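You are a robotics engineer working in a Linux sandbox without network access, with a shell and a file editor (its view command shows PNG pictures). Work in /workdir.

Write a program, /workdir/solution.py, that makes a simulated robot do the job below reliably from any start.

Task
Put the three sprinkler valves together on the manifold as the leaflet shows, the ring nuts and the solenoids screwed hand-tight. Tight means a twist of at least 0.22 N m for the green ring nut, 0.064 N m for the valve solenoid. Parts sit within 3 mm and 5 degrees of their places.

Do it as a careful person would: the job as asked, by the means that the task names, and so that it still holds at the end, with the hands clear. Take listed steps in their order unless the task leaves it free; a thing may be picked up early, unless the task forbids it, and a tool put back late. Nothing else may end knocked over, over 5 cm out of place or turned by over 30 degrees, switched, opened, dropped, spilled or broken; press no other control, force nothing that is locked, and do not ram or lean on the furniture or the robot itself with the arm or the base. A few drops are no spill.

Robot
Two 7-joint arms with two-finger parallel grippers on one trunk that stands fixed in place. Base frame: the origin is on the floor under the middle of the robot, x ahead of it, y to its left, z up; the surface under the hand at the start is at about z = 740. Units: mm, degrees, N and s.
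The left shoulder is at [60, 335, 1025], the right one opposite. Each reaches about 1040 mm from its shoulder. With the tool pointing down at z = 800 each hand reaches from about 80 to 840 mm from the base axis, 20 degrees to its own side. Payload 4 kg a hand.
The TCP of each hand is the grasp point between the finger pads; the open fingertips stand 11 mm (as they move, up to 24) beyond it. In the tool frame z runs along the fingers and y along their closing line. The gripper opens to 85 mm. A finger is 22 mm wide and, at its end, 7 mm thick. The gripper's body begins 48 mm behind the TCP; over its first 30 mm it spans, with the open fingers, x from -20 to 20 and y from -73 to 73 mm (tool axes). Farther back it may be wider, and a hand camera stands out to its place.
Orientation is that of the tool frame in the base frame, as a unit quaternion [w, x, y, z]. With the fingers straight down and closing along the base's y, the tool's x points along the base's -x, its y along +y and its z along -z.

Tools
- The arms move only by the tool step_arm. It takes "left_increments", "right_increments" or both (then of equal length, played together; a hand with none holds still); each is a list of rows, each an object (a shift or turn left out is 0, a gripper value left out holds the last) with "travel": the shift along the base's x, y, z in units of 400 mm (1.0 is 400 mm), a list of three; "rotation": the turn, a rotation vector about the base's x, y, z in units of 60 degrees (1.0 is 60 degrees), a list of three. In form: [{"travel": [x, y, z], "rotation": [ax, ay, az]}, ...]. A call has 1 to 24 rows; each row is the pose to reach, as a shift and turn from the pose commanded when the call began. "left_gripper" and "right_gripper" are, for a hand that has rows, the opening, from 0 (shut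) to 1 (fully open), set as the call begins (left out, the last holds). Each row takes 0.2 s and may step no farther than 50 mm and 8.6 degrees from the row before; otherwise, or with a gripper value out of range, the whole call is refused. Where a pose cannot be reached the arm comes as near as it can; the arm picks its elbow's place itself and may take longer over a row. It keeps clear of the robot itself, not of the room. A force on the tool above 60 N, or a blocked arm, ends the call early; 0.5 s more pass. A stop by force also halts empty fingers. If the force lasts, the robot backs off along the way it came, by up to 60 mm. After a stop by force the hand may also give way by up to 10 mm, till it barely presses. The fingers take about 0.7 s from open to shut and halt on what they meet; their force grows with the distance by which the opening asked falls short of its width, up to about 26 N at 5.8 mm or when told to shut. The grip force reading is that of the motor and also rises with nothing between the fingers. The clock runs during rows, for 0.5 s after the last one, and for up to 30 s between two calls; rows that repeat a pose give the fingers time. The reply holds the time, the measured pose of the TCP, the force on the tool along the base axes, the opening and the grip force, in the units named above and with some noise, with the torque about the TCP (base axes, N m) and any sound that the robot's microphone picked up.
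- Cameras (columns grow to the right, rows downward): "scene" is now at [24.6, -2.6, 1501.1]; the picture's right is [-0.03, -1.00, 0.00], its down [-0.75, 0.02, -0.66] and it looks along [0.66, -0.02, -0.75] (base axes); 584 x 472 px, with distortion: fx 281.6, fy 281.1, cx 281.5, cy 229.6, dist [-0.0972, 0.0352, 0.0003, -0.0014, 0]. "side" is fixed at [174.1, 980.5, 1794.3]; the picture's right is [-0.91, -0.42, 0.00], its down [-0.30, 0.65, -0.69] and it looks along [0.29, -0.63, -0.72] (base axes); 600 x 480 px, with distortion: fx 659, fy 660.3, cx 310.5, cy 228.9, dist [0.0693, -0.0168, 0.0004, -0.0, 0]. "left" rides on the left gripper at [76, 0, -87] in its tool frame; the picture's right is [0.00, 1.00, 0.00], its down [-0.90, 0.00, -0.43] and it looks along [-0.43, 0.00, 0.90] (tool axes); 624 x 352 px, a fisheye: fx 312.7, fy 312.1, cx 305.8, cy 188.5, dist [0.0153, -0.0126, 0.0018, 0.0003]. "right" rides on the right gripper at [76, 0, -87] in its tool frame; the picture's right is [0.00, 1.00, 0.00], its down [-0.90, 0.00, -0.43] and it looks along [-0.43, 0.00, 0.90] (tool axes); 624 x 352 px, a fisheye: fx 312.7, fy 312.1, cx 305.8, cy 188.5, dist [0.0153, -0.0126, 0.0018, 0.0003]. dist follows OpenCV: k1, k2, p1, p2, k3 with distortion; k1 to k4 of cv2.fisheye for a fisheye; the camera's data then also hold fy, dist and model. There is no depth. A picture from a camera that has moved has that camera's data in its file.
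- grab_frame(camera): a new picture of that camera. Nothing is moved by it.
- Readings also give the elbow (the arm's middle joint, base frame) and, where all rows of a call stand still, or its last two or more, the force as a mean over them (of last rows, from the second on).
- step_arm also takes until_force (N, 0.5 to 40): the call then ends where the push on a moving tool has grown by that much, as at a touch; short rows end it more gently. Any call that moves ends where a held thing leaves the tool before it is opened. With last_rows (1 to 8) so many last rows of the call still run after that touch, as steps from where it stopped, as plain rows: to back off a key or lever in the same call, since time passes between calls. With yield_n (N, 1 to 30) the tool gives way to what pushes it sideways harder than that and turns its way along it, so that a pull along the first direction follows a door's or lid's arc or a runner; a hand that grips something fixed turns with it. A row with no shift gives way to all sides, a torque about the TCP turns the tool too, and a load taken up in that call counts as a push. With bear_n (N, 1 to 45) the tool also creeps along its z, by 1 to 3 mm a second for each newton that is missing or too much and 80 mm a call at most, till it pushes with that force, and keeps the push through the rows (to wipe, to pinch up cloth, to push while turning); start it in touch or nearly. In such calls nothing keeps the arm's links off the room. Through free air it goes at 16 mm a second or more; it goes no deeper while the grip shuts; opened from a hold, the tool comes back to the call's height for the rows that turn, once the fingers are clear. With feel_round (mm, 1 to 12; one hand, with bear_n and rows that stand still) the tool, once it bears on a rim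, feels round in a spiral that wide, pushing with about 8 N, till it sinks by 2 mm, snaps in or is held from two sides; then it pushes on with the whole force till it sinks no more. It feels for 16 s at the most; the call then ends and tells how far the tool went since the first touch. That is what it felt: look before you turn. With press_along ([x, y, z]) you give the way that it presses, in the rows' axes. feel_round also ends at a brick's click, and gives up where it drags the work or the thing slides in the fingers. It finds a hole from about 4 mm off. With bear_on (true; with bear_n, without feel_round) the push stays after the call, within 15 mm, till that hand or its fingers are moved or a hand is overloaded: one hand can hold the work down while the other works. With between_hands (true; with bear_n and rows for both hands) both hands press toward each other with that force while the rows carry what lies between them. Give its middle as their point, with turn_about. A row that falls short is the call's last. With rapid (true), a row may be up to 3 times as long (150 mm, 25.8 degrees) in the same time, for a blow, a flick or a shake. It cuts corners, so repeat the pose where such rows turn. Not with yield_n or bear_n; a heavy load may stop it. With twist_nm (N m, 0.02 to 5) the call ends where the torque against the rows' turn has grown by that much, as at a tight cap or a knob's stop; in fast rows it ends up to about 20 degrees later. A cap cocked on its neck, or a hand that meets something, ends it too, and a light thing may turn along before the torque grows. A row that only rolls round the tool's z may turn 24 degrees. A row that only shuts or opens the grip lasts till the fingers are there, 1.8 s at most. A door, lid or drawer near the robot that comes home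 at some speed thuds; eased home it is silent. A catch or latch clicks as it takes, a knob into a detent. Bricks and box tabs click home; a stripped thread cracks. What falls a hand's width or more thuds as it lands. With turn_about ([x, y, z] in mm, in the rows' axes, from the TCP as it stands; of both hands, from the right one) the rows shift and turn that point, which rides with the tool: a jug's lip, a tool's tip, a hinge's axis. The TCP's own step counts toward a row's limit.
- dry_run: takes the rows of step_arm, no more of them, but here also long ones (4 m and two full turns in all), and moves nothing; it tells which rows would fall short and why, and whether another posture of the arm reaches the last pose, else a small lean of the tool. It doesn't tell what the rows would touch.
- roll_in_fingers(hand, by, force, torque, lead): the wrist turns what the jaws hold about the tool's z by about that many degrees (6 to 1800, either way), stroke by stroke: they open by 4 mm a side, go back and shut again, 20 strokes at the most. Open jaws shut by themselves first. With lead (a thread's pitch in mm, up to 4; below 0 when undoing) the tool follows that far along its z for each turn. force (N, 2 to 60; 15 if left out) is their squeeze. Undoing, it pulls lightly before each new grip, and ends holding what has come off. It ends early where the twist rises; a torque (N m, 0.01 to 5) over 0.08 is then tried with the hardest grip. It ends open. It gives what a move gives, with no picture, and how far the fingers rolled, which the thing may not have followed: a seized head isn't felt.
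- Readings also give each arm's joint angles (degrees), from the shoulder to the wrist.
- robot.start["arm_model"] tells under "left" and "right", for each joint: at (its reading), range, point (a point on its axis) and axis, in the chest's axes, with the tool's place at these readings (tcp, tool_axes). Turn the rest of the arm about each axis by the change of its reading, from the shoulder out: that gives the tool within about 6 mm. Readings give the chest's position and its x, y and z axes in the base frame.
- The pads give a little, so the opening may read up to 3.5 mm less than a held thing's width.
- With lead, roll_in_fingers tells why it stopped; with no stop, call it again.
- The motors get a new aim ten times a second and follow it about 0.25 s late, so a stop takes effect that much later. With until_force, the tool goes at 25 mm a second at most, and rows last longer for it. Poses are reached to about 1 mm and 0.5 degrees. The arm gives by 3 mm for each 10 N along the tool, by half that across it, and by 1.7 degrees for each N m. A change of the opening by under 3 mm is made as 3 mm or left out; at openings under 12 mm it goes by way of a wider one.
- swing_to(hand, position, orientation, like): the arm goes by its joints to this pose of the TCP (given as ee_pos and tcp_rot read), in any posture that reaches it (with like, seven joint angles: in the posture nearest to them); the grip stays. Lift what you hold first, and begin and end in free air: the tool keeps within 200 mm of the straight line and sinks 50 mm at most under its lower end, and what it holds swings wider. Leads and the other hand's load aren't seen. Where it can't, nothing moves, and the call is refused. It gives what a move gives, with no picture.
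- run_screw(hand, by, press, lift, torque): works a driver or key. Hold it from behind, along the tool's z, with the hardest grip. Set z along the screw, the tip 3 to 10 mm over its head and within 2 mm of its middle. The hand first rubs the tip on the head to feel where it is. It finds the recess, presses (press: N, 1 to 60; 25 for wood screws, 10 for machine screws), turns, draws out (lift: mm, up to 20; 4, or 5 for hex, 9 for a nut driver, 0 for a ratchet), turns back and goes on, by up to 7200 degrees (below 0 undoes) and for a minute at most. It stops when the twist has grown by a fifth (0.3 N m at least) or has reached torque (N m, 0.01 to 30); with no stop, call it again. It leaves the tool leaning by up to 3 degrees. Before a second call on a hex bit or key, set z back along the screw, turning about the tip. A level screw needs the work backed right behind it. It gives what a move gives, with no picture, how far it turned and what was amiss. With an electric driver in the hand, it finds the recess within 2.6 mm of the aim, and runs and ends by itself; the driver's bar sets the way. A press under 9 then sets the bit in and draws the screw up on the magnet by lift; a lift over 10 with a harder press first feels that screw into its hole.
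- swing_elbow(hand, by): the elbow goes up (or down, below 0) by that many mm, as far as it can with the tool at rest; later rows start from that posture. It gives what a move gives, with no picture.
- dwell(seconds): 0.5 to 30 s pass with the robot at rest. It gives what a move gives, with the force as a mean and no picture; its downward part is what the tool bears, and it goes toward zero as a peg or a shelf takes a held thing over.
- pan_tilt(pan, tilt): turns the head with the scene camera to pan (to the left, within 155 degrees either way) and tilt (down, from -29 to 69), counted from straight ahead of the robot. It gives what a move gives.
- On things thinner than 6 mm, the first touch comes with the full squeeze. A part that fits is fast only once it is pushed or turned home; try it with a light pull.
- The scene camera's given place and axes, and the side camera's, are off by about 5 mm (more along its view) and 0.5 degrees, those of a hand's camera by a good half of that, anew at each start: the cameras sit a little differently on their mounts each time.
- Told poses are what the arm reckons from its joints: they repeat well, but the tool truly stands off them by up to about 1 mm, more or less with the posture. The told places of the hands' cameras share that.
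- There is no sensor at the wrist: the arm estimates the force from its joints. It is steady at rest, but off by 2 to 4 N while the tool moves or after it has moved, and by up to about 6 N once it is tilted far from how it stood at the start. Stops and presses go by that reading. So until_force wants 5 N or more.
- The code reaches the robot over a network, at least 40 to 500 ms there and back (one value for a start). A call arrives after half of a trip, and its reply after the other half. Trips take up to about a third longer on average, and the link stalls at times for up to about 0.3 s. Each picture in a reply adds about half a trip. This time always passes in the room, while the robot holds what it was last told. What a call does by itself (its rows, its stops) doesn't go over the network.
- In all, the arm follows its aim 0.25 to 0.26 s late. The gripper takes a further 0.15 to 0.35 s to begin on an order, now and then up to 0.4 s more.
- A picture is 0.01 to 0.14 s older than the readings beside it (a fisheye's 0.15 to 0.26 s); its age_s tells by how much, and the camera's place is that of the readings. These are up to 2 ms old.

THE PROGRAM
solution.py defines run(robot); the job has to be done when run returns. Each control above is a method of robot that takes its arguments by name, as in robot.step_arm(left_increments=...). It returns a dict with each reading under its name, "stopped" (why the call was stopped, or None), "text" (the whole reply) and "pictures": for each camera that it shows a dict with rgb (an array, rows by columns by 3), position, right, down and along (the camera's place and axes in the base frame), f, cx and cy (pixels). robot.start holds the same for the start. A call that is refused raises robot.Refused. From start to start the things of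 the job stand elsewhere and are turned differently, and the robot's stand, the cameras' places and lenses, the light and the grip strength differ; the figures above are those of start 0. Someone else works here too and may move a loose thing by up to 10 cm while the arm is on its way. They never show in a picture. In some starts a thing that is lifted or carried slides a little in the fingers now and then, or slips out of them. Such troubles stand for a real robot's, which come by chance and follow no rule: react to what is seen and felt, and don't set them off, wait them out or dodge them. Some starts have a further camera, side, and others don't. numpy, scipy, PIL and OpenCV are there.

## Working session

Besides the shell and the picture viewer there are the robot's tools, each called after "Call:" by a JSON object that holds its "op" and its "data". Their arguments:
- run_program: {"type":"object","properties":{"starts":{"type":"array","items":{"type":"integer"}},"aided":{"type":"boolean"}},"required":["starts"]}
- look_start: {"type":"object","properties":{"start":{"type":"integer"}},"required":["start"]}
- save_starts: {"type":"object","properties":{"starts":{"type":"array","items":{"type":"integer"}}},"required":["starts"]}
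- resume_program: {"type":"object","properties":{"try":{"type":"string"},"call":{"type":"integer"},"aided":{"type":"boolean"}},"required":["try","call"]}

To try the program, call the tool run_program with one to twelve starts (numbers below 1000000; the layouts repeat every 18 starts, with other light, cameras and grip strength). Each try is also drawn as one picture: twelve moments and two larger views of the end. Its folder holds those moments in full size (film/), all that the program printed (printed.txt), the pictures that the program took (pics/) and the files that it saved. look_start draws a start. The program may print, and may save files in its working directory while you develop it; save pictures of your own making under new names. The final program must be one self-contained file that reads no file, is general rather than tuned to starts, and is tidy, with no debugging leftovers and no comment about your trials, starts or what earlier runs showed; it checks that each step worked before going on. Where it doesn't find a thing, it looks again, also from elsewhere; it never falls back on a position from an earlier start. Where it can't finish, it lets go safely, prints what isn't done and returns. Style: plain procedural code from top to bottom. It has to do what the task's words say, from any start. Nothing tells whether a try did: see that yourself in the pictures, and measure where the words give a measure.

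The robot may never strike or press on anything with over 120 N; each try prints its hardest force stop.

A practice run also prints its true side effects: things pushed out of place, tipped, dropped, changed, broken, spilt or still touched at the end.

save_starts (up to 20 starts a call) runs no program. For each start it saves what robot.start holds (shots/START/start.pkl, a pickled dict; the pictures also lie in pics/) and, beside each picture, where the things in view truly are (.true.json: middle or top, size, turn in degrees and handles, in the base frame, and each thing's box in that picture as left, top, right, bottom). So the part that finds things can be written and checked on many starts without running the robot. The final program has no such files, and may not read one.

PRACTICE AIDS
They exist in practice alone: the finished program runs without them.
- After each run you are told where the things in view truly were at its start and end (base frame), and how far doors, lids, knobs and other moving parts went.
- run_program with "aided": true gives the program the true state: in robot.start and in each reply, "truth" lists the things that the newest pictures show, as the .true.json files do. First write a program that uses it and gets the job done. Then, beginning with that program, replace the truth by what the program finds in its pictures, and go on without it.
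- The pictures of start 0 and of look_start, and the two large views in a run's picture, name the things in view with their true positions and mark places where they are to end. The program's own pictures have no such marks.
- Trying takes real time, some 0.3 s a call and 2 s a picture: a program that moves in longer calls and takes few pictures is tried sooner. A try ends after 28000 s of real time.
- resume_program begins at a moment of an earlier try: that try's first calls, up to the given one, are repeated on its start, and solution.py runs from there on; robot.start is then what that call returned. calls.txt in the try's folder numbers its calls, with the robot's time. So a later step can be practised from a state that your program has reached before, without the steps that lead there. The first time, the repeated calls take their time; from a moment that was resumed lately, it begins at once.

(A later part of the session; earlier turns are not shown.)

Call:
{"op": "resume_program", "data": {"try": "048_start259", "call": 898}}

```text
start 259: the program ran to its end; ended at 2079 s after 74 calls; force stops 0; side effects: none; picture: runs/052_start259/film.png
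truly, at the start (base frame, mm): sprinkler manifold middle [414.0, 148.0, 773.0], turned -93.0 degrees; valve diaphragm middle [446.0, 471.0, 753.0], turned 151.0 degrees; valve spring middle [589.0, 363.0, 749.0], turned 105.0 degrees; valve bonnet middle [501.0, -60.0, 756.0], turned 30.0 degrees; valve diaphragm middle [300.0, 369.0, 753.0], turned 107.0 degrees; valve spring middle [366.0, 451.0, 749.0], turned 50.0 degrees; valve bonnet middle [443.0, -262.0, 756.0], turned 164.0 degrees; valve diaphragm middle [231.0, 309.0, 753.0], turned 143.0 degrees; valve spring middle [726.0, 436.0, 749.0], turned 40.0 degrees; valve bonnet middle [475.0, 345.0, 756.0], turned -2.0 degrees; green ring nut middle [273.0, -228.0, 749.0], turned 82.0 degrees; valve solenoid middle [551.0, 150.0, 754.0], turned 93.0 degrees; green ring nut middle [439.0, -162.0, 749.0], turned 11.0 degrees; valve solenoid middle [207.0, -153.0, 754.0], turned 133.0 degrees; green ring nut middle [607.0, -104.0, 749.0], turned 66.0 degrees; valve solenoid middle [268.0, 29.0, 754.0], turned 22.0 degrees
truly, at the end (base frame, mm): sprinkler manifold middle [418.0, 155.0, 773.0], turned -93.0 degrees; valve diaphragm middle [408.0, 250.0, 800.0], turned 105.0 degrees; valve spring middle [408.0, 251.0, 808.0], turned 90.0 degrees; valve bonnet middle [408.0, 250.0, 816.0], turned 60.0 degrees; valve diaphragm middle [403.0, 155.0, 800.0], turned 33.0 degrees; valve spring middle [404.0, 156.0, 808.0], turned 10.0 degrees; valve bonnet middle [398.0, 60.0, 816.0], turned 176.0 degrees; valve diaphragm middle [398.0, 60.0, 800.0], turned 109.0 degrees; valve spring middle [398.0, 61.0, 808.0], turned -7.0 degrees; valve bonnet middle [403.0, 156.0, 816.0], turned -48.0 degrees; green ring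 nut middle [398.0, 60.0, 805.0], turned -76.0 degrees; valve solenoid middle [398.0, 60.0, 849.0], turned 19.0 degrees; green ring nut middle [403.0, 155.0, 805.0], turned -161.0 degrees; valve solenoid middle [403.0, 156.0, 849.0], turned 43.0 degrees; green ring nut middle [408.0, 250.0, 805.0], turned -109.0 degrees; valve solenoid middle [408.0, 250.0, 849.0], turned 180.0 degrees
solenoid w28 s0 0.1,0.0,0.0 | w28 s0 0.2,0.7,0.3 | w28 s-0 0.1,0.0,0.0
nut w58 s0 0.6,0.2,0.2 | w59 s1 0.2,0.3,0.6 | w59 s1 0.0,0.1,0.1
```

```bash
cd /workdir && cp dev/final_048.py solution.py && cmp solution.py runs/048_start254/solution.py && echo restored; ls runs/048_start256 runs/051_start256; ls runs/048_start256/film | head -30; grep -n "def twist" -A32 solution.py
```

```text
restored
runs/048_start256:
calls.txt
film
film.png
pics
printed.txt
solution.py

runs/051_start256:
calls.txt
film
film.png
printed.txt
solution.py
00_0s.png
01_37s.png
02_92s.png
03_144s.png
04_208s.png
05_383s.png
06_550s.png
07_839s.png
08_1026s.png
09_1200s.png
10_1485s.png
11_1747s.png
1493:def twist(hand, kind, pace):
1494-    """Turns what the hand grips clockwise, bearing down so that the manifold stays put; gives the angle to a stop, if any."""
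1495-    rows, before = [{"travel": [0, 0, 0], "rotation": [0, 0, -k * pace / 60]} for k in range(1, 25)], pose_of(hand)[3]
1496-    stopped = step(hand, rows, bear_n=12, twist_nm=THREAD[kind]["twist"])["stopped"] or ""
1497-    return wrapped(before - pose_of(hand)[3]) if "torque" in stopped else None
1498-
1499-
1500-def turn_home(hand, kind):
1501-    """Twists on as far as the wrist rolls; tells whether the part is tight.
1502-
1503-    The arm's noisy torque reading also stops a part that still runs free, so only twists in a row that stop at once count.
1504-    """
1505-    angle, proofs = None, 0
1506-    for _ in range(60):
1507-        angle = twist(hand, kind, 1.8 if angle is None else 0.6)
1508-        proofs = proofs + 1 if angle is not None and angle < 1.5 else 0
1509-        if proofs == THREAD[kind]["proofs"] or posture(hand, pose_of(hand))[3] < 70:
1510-            break
1511-    step(hand, [{"travel": [0, 0, (3.5 if angle is None else 0) / 400], "rotation": [0, 0, 0]}] * 2)
1512-    return proofs == THREAD[kind]["proofs"]
1513-
1514-
1515-def tighten(hand, kind, valve):
1516-    """Grips a threaded part on its valve and turns it, with a new grip as often as needed, till it is tight."""
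1517-    part = {"kind": kind, "at": valve_place(valve, SEAT[kind] + length(kind) / 2), "axis": UP}
1518-    pose = grasp(part, facing(hand, part["at"], 310), 0)["pose"]
1519-    for _ in range(5):
1520-        travel(hand, shifted(pose, 25 * UP), GRIP[kind][2])
1521-        if feel(hand, pose) > 2.5:
1522-            raise RuntimeError(f"the fingers met something on their way round the {kind}")
1523-        set_grip(hand, 0)
1524-        if abs(opening(hand) - GRIP[kind][0]) > 2.5:
1525-            raise RuntimeError(f"the fingers missed the {kind} on its valve")
```

View /workdir/runs/051_start256/film.png

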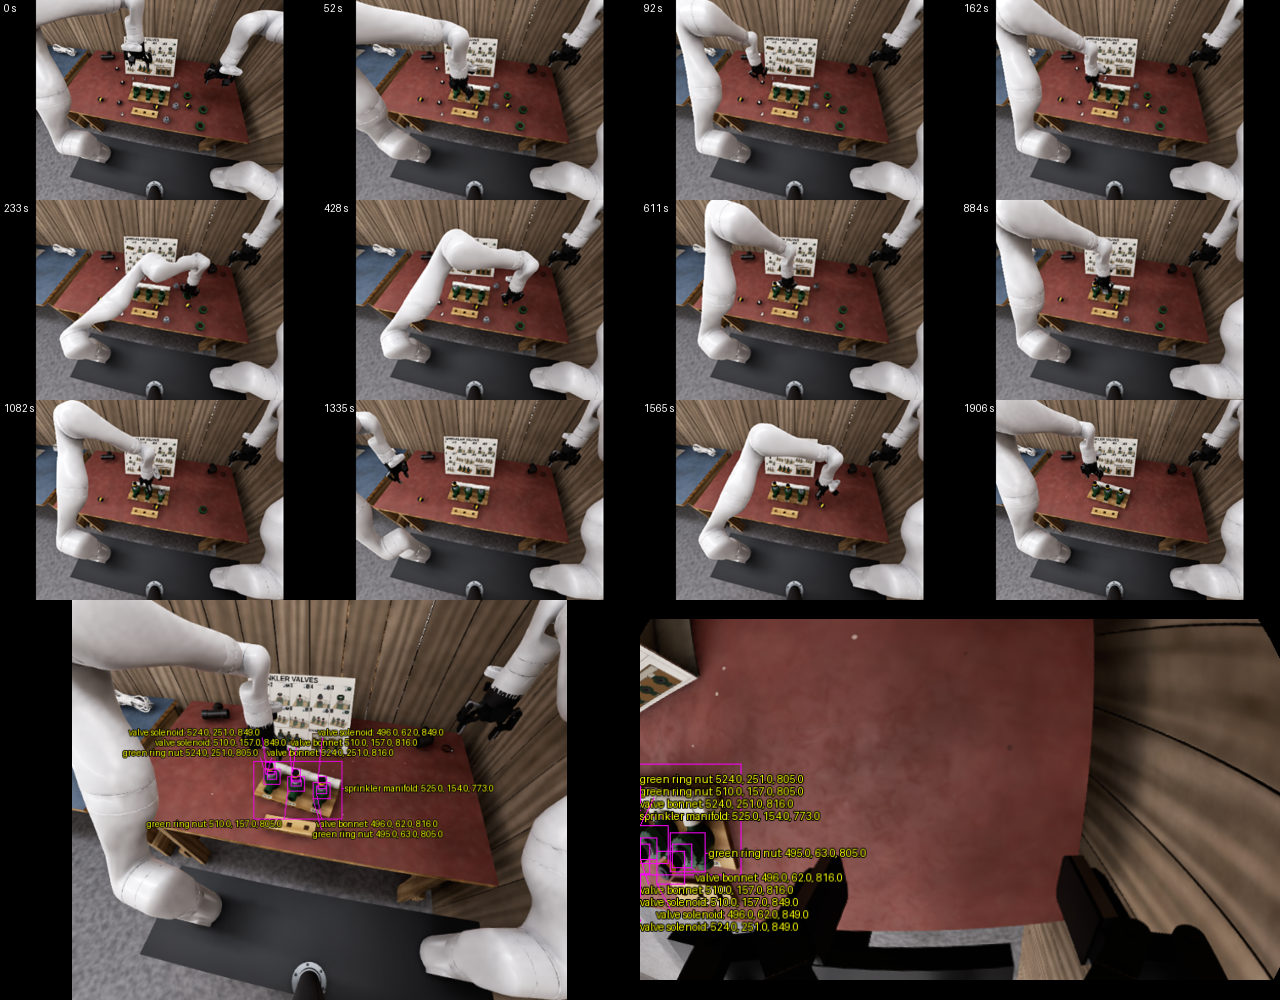

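```bash
cd /workdir && cat dev/final_048.py dev/endtest.py > solution.py && grep -n "^THREAD" -A3 solution.py
```

```text
58:THREAD = {"nut": {"depth": 7.0, "pitch": 3.0, "twist": 0.27, "proofs": 4},
59-          "solenoid": {"depth": 4.0, "pitch": 2.0, "twist": 0.16, "proofs": 8}}
60-
61-# How a standing part is held: its width, the fingertips' height over its foot, and the opening that leaves it on a valve.
```

Call:
{"op": "resume_program", "data": {"try": "048_start258", "call": 799}}

```text
start 258: the program ran to its end; ended at 1987 s after 74 calls; force stops 0; side effects: none; picture: runs/053_start258/film.png
truly, at the start (base frame, mm): sprinkler manifold middle [607.0, 245.0, 773.0], turned 77.0 degrees; valve diaphragm middle [634.0, 593.0, 753.0], turned 66.0 degrees; valve spring middle [460.0, 600.0, 749.0], turned 164.0 degrees; valve bonnet middle [552.0, 4.0, 756.0], turned 92.0 degrees; valve diaphragm middle [457.0, 461.0, 753.0], turned -170.0 degrees; valve spring middle [725.0, 503.0, 749.0], turned -124.0 degrees; valve bonnet middle [646.0, 3.0, 756.0], turned -59.0 degrees; valve diaphragm middle [550.0, 487.0, 753.0], turned -99.0 degrees; valve spring middle [698.0, 461.0, 749.0], turned 39.0 degrees; valve bonnet middle [391.0, 77.0, 756.0], turned -54.0 degrees; green ring nut middle [472.0, -12.0, 749.0], turned -63.0 degrees; valve solenoid middle [380.0, 416.0, 754.0], turned 14.0 degrees; green ring nut middle [516.0, -179.0, 749.0], turned -22.0 degrees; valve solenoid middle [405.0, 579.0, 754.0], turned -46.0 degrees; green ring nut middle [620.0, -89.0, 749.0], turned 77.0 degrees; valve solenoid middle [351.0, 289.0, 754.0], turned 178.0 degrees
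truly, at the end (base frame, mm): sprinkler manifold middle [615.0, 245.0, 773.0], turned 76.0 degrees; valve diaphragm middle [653.0, 333.0, 800.0], turned 34.0 degrees; valve spring middle [629.0, 241.0, 808.0], turned 117.0 degrees; valve bonnet middle [607.0, 149.0, 816.0], turned 101.0 degrees; valve diaphragm middle [629.0, 241.0, 800.0], turned 158.0 degrees; valve spring middle [654.0, 333.0, 808.0], turned -138.0 degrees; valve bonnet middle [630.0, 241.0, 816.0], turned -46.0 degrees; valve diaphragm middle [606.0, 149.0, 800.0], turned -132.0 degrees; valve spring middle [605.0, 148.0, 808.0], turned 6.0 degrees; valve bonnet middle [652.0, 333.0, 816.0], turned -12.0 degrees; green ring nut middle [629.0, 241.0, 805.0], turned 138.0 degrees; valve solenoid middle [607.0, 149.0, 849.0], turned 47.0 degrees; green ring nut middle [652.0, 333.0, 805.0], turned -77.0 degrees; valve solenoid middle [630.0, 241.0, 849.0], turned 70.0 degrees; green ring nut middle [606.0, 149.0, 805.0], turned -98.0 degrees; valve solenoid middle [652.0, 333.0, 849.0], turned 115.0 degrees
solenoid w28 s-0 0.2,0.2,0.5 | w28 s0 0.0,0.1,0.0 | w28 s-0 0.5,0.2,0.7
nut w58 s1 0.0,0.1,0.1 | w58 s1 -0.0,0.0,0.0 | w58 s1 0.1,-0.1,0.0
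```

```bash
uptime
```

```text
 01:48:48 up 1 day,  7:07,  0 users,  load average: 0.21, 0.06, 0.02
```

Call:
{"op": "resume_program", "data": {"try": "048_start261", "call": 893}}

```text
start 261: the program ran to its end; ended at 2062 s after 74 calls; force stops 0; side effects: none; picture: runs/054_start261/film.png
truly, at the start (base frame, mm): sprinkler manifold middle [571.0, 20.0, 773.0], turned -89.0 degrees; valve diaphragm middle [509.0, 362.0, 753.0], turned 31.0 degrees; valve spring middle [643.0, 294.0, 749.0], turned -17.0 degrees; valve bonnet middle [314.0, -101.0, 756.0], turned -112.0 degrees; valve diaphragm middle [438.0, -10.0, 753.0], turned 32.0 degrees; valve spring middle [429.0, 111.0, 749.0], turned 172.0 degrees; valve bonnet middle [295.0, -384.0, 756.0], turned -122.0 degrees; valve diaphragm middle [608.0, 368.0, 753.0], turned 56.0 degrees; valve spring middle [532.0, 225.0, 749.0], turned -32.0 degrees; valve bonnet middle [633.0, -191.0, 756.0], turned 110.0 degrees; green ring nut middle [390.0, -311.0, 749.0], turned -159.0 degrees; valve solenoid middle [280.0, 265.0, 754.0], turned 45.0 degrees; green ring nut middle [477.0, -326.0, 749.0], turned 172.0 degrees; valve solenoid middle [266.0, 167.0, 754.0], turned 16.0 degrees; green ring nut middle [415.0, -121.0, 749.0], turned -54.0 degrees; valve solenoid middle [354.0, -236.0, 754.0], turned -159.0 degrees
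truly, at the end (base frame, mm): sprinkler manifold middle [573.0, 16.0, 773.0], turned -90.0 degrees; valve diaphragm middle [558.0, 16.0, 800.0], turned -14.0 degrees; valve spring middle [558.0, 17.0, 808.0], turned -50.0 degrees; valve bonnet middle [558.0, 111.0, 816.0], turned -83.0 degrees; valve diaphragm middle [558.0, 111.0, 800.0], turned 42.0 degrees; valve spring middle [559.0, -78.0, 808.0], turned 159.0 degrees; valve bonnet middle [559.0, -79.0, 816.0], turned -66.0 degrees; valve diaphragm middle [559.0, -79.0, 800.0], turned 8.0 degrees; valve spring middle [558.0, 110.0, 808.0], turned -44.0 degrees; valve bonnet middle [559.0, 16.0, 816.0], turned 156.0 degrees; green ring nut middle [559.0, -79.0, 805.0], turned 58.0 degrees; valve solenoid middle [559.0, -79.0, 849.0], turned 18.0 degrees; green ring nut middle [558.0, 16.0, 805.0], turned 8.0 degrees; valve solenoid middle [559.0, 16.0, 849.0], turned 77.0 degrees; green ring nut middle [558.0, 111.0, 805.0], turned 148.0 degrees; valve solenoid middle [558.0, 111.0, 849.0], turned -58.0 degrees
solenoid w28 s1 0.1,0.2,0.1 | w28 s-0 0.5,0.2,0.3 | w28 s-1 0.5,0.1,0.2
nut w58 s1 0.1,0.2,0.3 | w59 s1 0.3,0.7,1.2 | w59 s1 0.1,0.6,0.1
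```

Call:
{"op": "resume_program", "data": {"try": "048_start255", "call": 911}}

```text
start 255: the program ran to its end; ended at 1916 s after 74 calls; force stops 0; side effects: none; picture: runs/055_start255/film.png
truly, at the start (base frame, mm): sprinkler manifold middle [465.0, 151.0, 773.0], turned -98.0 degrees; valve diaphragm middle [544.0, 523.0, 753.0], turned -91.0 degrees; valve spring middle [599.0, 224.0, 749.0], turned 53.0 degrees; valve bonnet middle [322.0, -214.0, 756.0], turned 89.0 degrees; valve diaphragm middle [370.0, 473.0, 753.0], turned -98.0 degrees; valve spring middle [355.0, 395.0, 749.0], turned 178.0 degrees; valve bonnet middle [323.0, -325.0, 756.0], turned 84.0 degrees; valve diaphragm middle [576.0, 388.0, 753.0], turned -55.0 degrees; valve spring middle [511.0, 430.0, 749.0], turned 14.0 degrees; valve bonnet middle [520.0, -132.0, 756.0], turned -95.0 degrees; green ring nut middle [428.0, -139.0, 749.0], turned -58.0 degrees; valve solenoid middle [218.0, 304.0, 754.0], turned 34.0 degrees; green ring nut middle [302.0, -127.0, 749.0], turned -57.0 degrees; valve solenoid middle [205.0, -131.0, 754.0], turned 176.0 degrees; green ring nut middle [559.0, -247.0, 749.0], turned 146.0 degrees; valve solenoid middle [315.0, 333.0, 754.0], turned -6.0 degrees
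truly, at the end (base frame, mm): sprinkler manifold middle [463.0, 154.0, 773.0], turned -101.0 degrees; valve diaphragm middle [430.0, 64.0, 800.0], turned -153.0 degrees; valve spring middle [429.0, 64.0, 808.0], turned 112.0 degrees; valve bonnet middle [448.0, 157.0, 816.0], turned 131.0 degrees; valve diaphragm middle [466.0, 251.0, 800.0], turned -146.0 degrees; valve spring middle [448.0, 156.0, 808.0], turned 147.0 degrees; valve bonnet middle [430.0, 64.0, 816.0], turned 111.0 degrees; valve diaphragm middle [448.0, 157.0, 800.0], turned -85.0 degrees; valve spring middle [466.0, 250.0, 808.0], turned -19.0 degrees; valve bonnet middle [467.0, 250.0, 816.0], turned -68.0 degrees; green ring nut middle [448.0, 157.0, 805.0], turned 140.0 degrees; valve solenoid middle [430.0, 64.0, 849.0], turned 46.0 degrees; green ring nut middle [467.0, 250.0, 805.0], turned 156.0 degrees; valve solenoid middle [448.0, 157.0, 849.0], turned -126.0 degrees; green ring nut middle [430.0, 64.0, 805.0], turned -74.0 degrees; valve solenoid middle [467.0, 250.0, 849.0], turned 77.0 degrees
solenoid w28 s0 0.1,0.1,0.1 | w28 s0 0.1,0.1,-0.0 | w28 s-1 0.1,0.1,0.6
nut w58 s1 0.3,0.0,0.6 | w58 s1 3.8,0.0,-0.1 | w58 s1 -0.1,0.1,0.1
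```

```bash
cd /workdir && cp dev/final_048.py solution.py && for d in runs/048_start*; do cmp solution.py $d/solution.py || echo DIFF $d; done; python3 -m py_compile solution.py && echo compiles; grep -n -i -E "ENDS =|truth|dbg|open\(|np\.load|pickle|imwrite|imread" solution.py; grep -c "^def run" solution.py; for d in runs/048_start*; do echo "$d: $(cat $d/printed.txt | tr '\n' ' ')"; done
```

```text
compiles
887:    ends = [np.array([*goal[:3], start[3] + turn + whole, goal[4]]) for whole in (0, -360 * np.sign(turn))]
2
runs/048_start254: All three valves are built, and their ring nuts and solenoids are tight. 
runs/048_start255: All three valves are built, and their ring nuts and solenoids are tight. 
runs/048_start256: All three valves are built, and their ring nuts and solenoids are tight. 
runs/048_start257: All three valves are built, and their ring nuts and solenoids are tight. 
runs/048_start258: All three valves are built, and their ring nuts and solenoids are tight. 
runs/048_start259: All three valves are built, and their ring nuts and solenoids are tight. 
runs/048_start260: All three valves are built, and their ring nuts and solenoids are tight. 
runs/048_start261: All three valves are built, and their ring nuts and solenoids are tight. 
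runs/048_start262: All three valves are built, and their ring nuts and solenoids are tight. 
runs/048_start263: All three valves are built, and their ring nuts and solenoids are tight. 
runs/048_start264: All three valves are built, and their ring nuts and solenoids are tight. 
runs/048_start265: All three valves are built, and their ring nuts and solenoids are tight. 
```

```bash
cd /workdir && grep -n "^def run" solution.py; tail -32 solution.py
```

```text
1484:def run_down(hand, kind):
1607:def run(robot):
            if go:
                recover(*arguments)
            task(*arguments)
            return True
        except (RuntimeError, ValueError, world["robot"].Refused) as trouble:
            reason = str(trouble)
    print(f"Giving up: {reason}")
    return False


def withdraw():
    """Takes both hands, empty, away from the work."""
    free_hands()
    for hand in SHOULDER:
        park(hand)


def run(robot):
    world.clear()
    world.update({"robot": robot, "reply": robot.start, "mount": {}, "table colour": {}, "bare": np.zeros(MAP_SIZE, bool),
                  "surveys": 0, "parts": [], "upset": set(), "failed": [], "held": None, "lost": None,
                  "built": [0, 0, 0], "unchecked": False, "tight": []})
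    steps = [(kind, 0) for kind in STACK] + [(kind, valve) for kind in STACK for valve in (1, 2)]
    if persist(survey):
        while steps and persist(build, *steps[0]):
            steps.pop(0)
    if not persist(withdraw):
        print("Not done: taking the hands away")
    if steps:
        print("Not done:", ", ".join(f"{VALVE_NAMES[valve]} {kind}" for kind, valve in steps))
    else:
        print("All three valves are built, and their ring nuts and solenoids are tight.")
```

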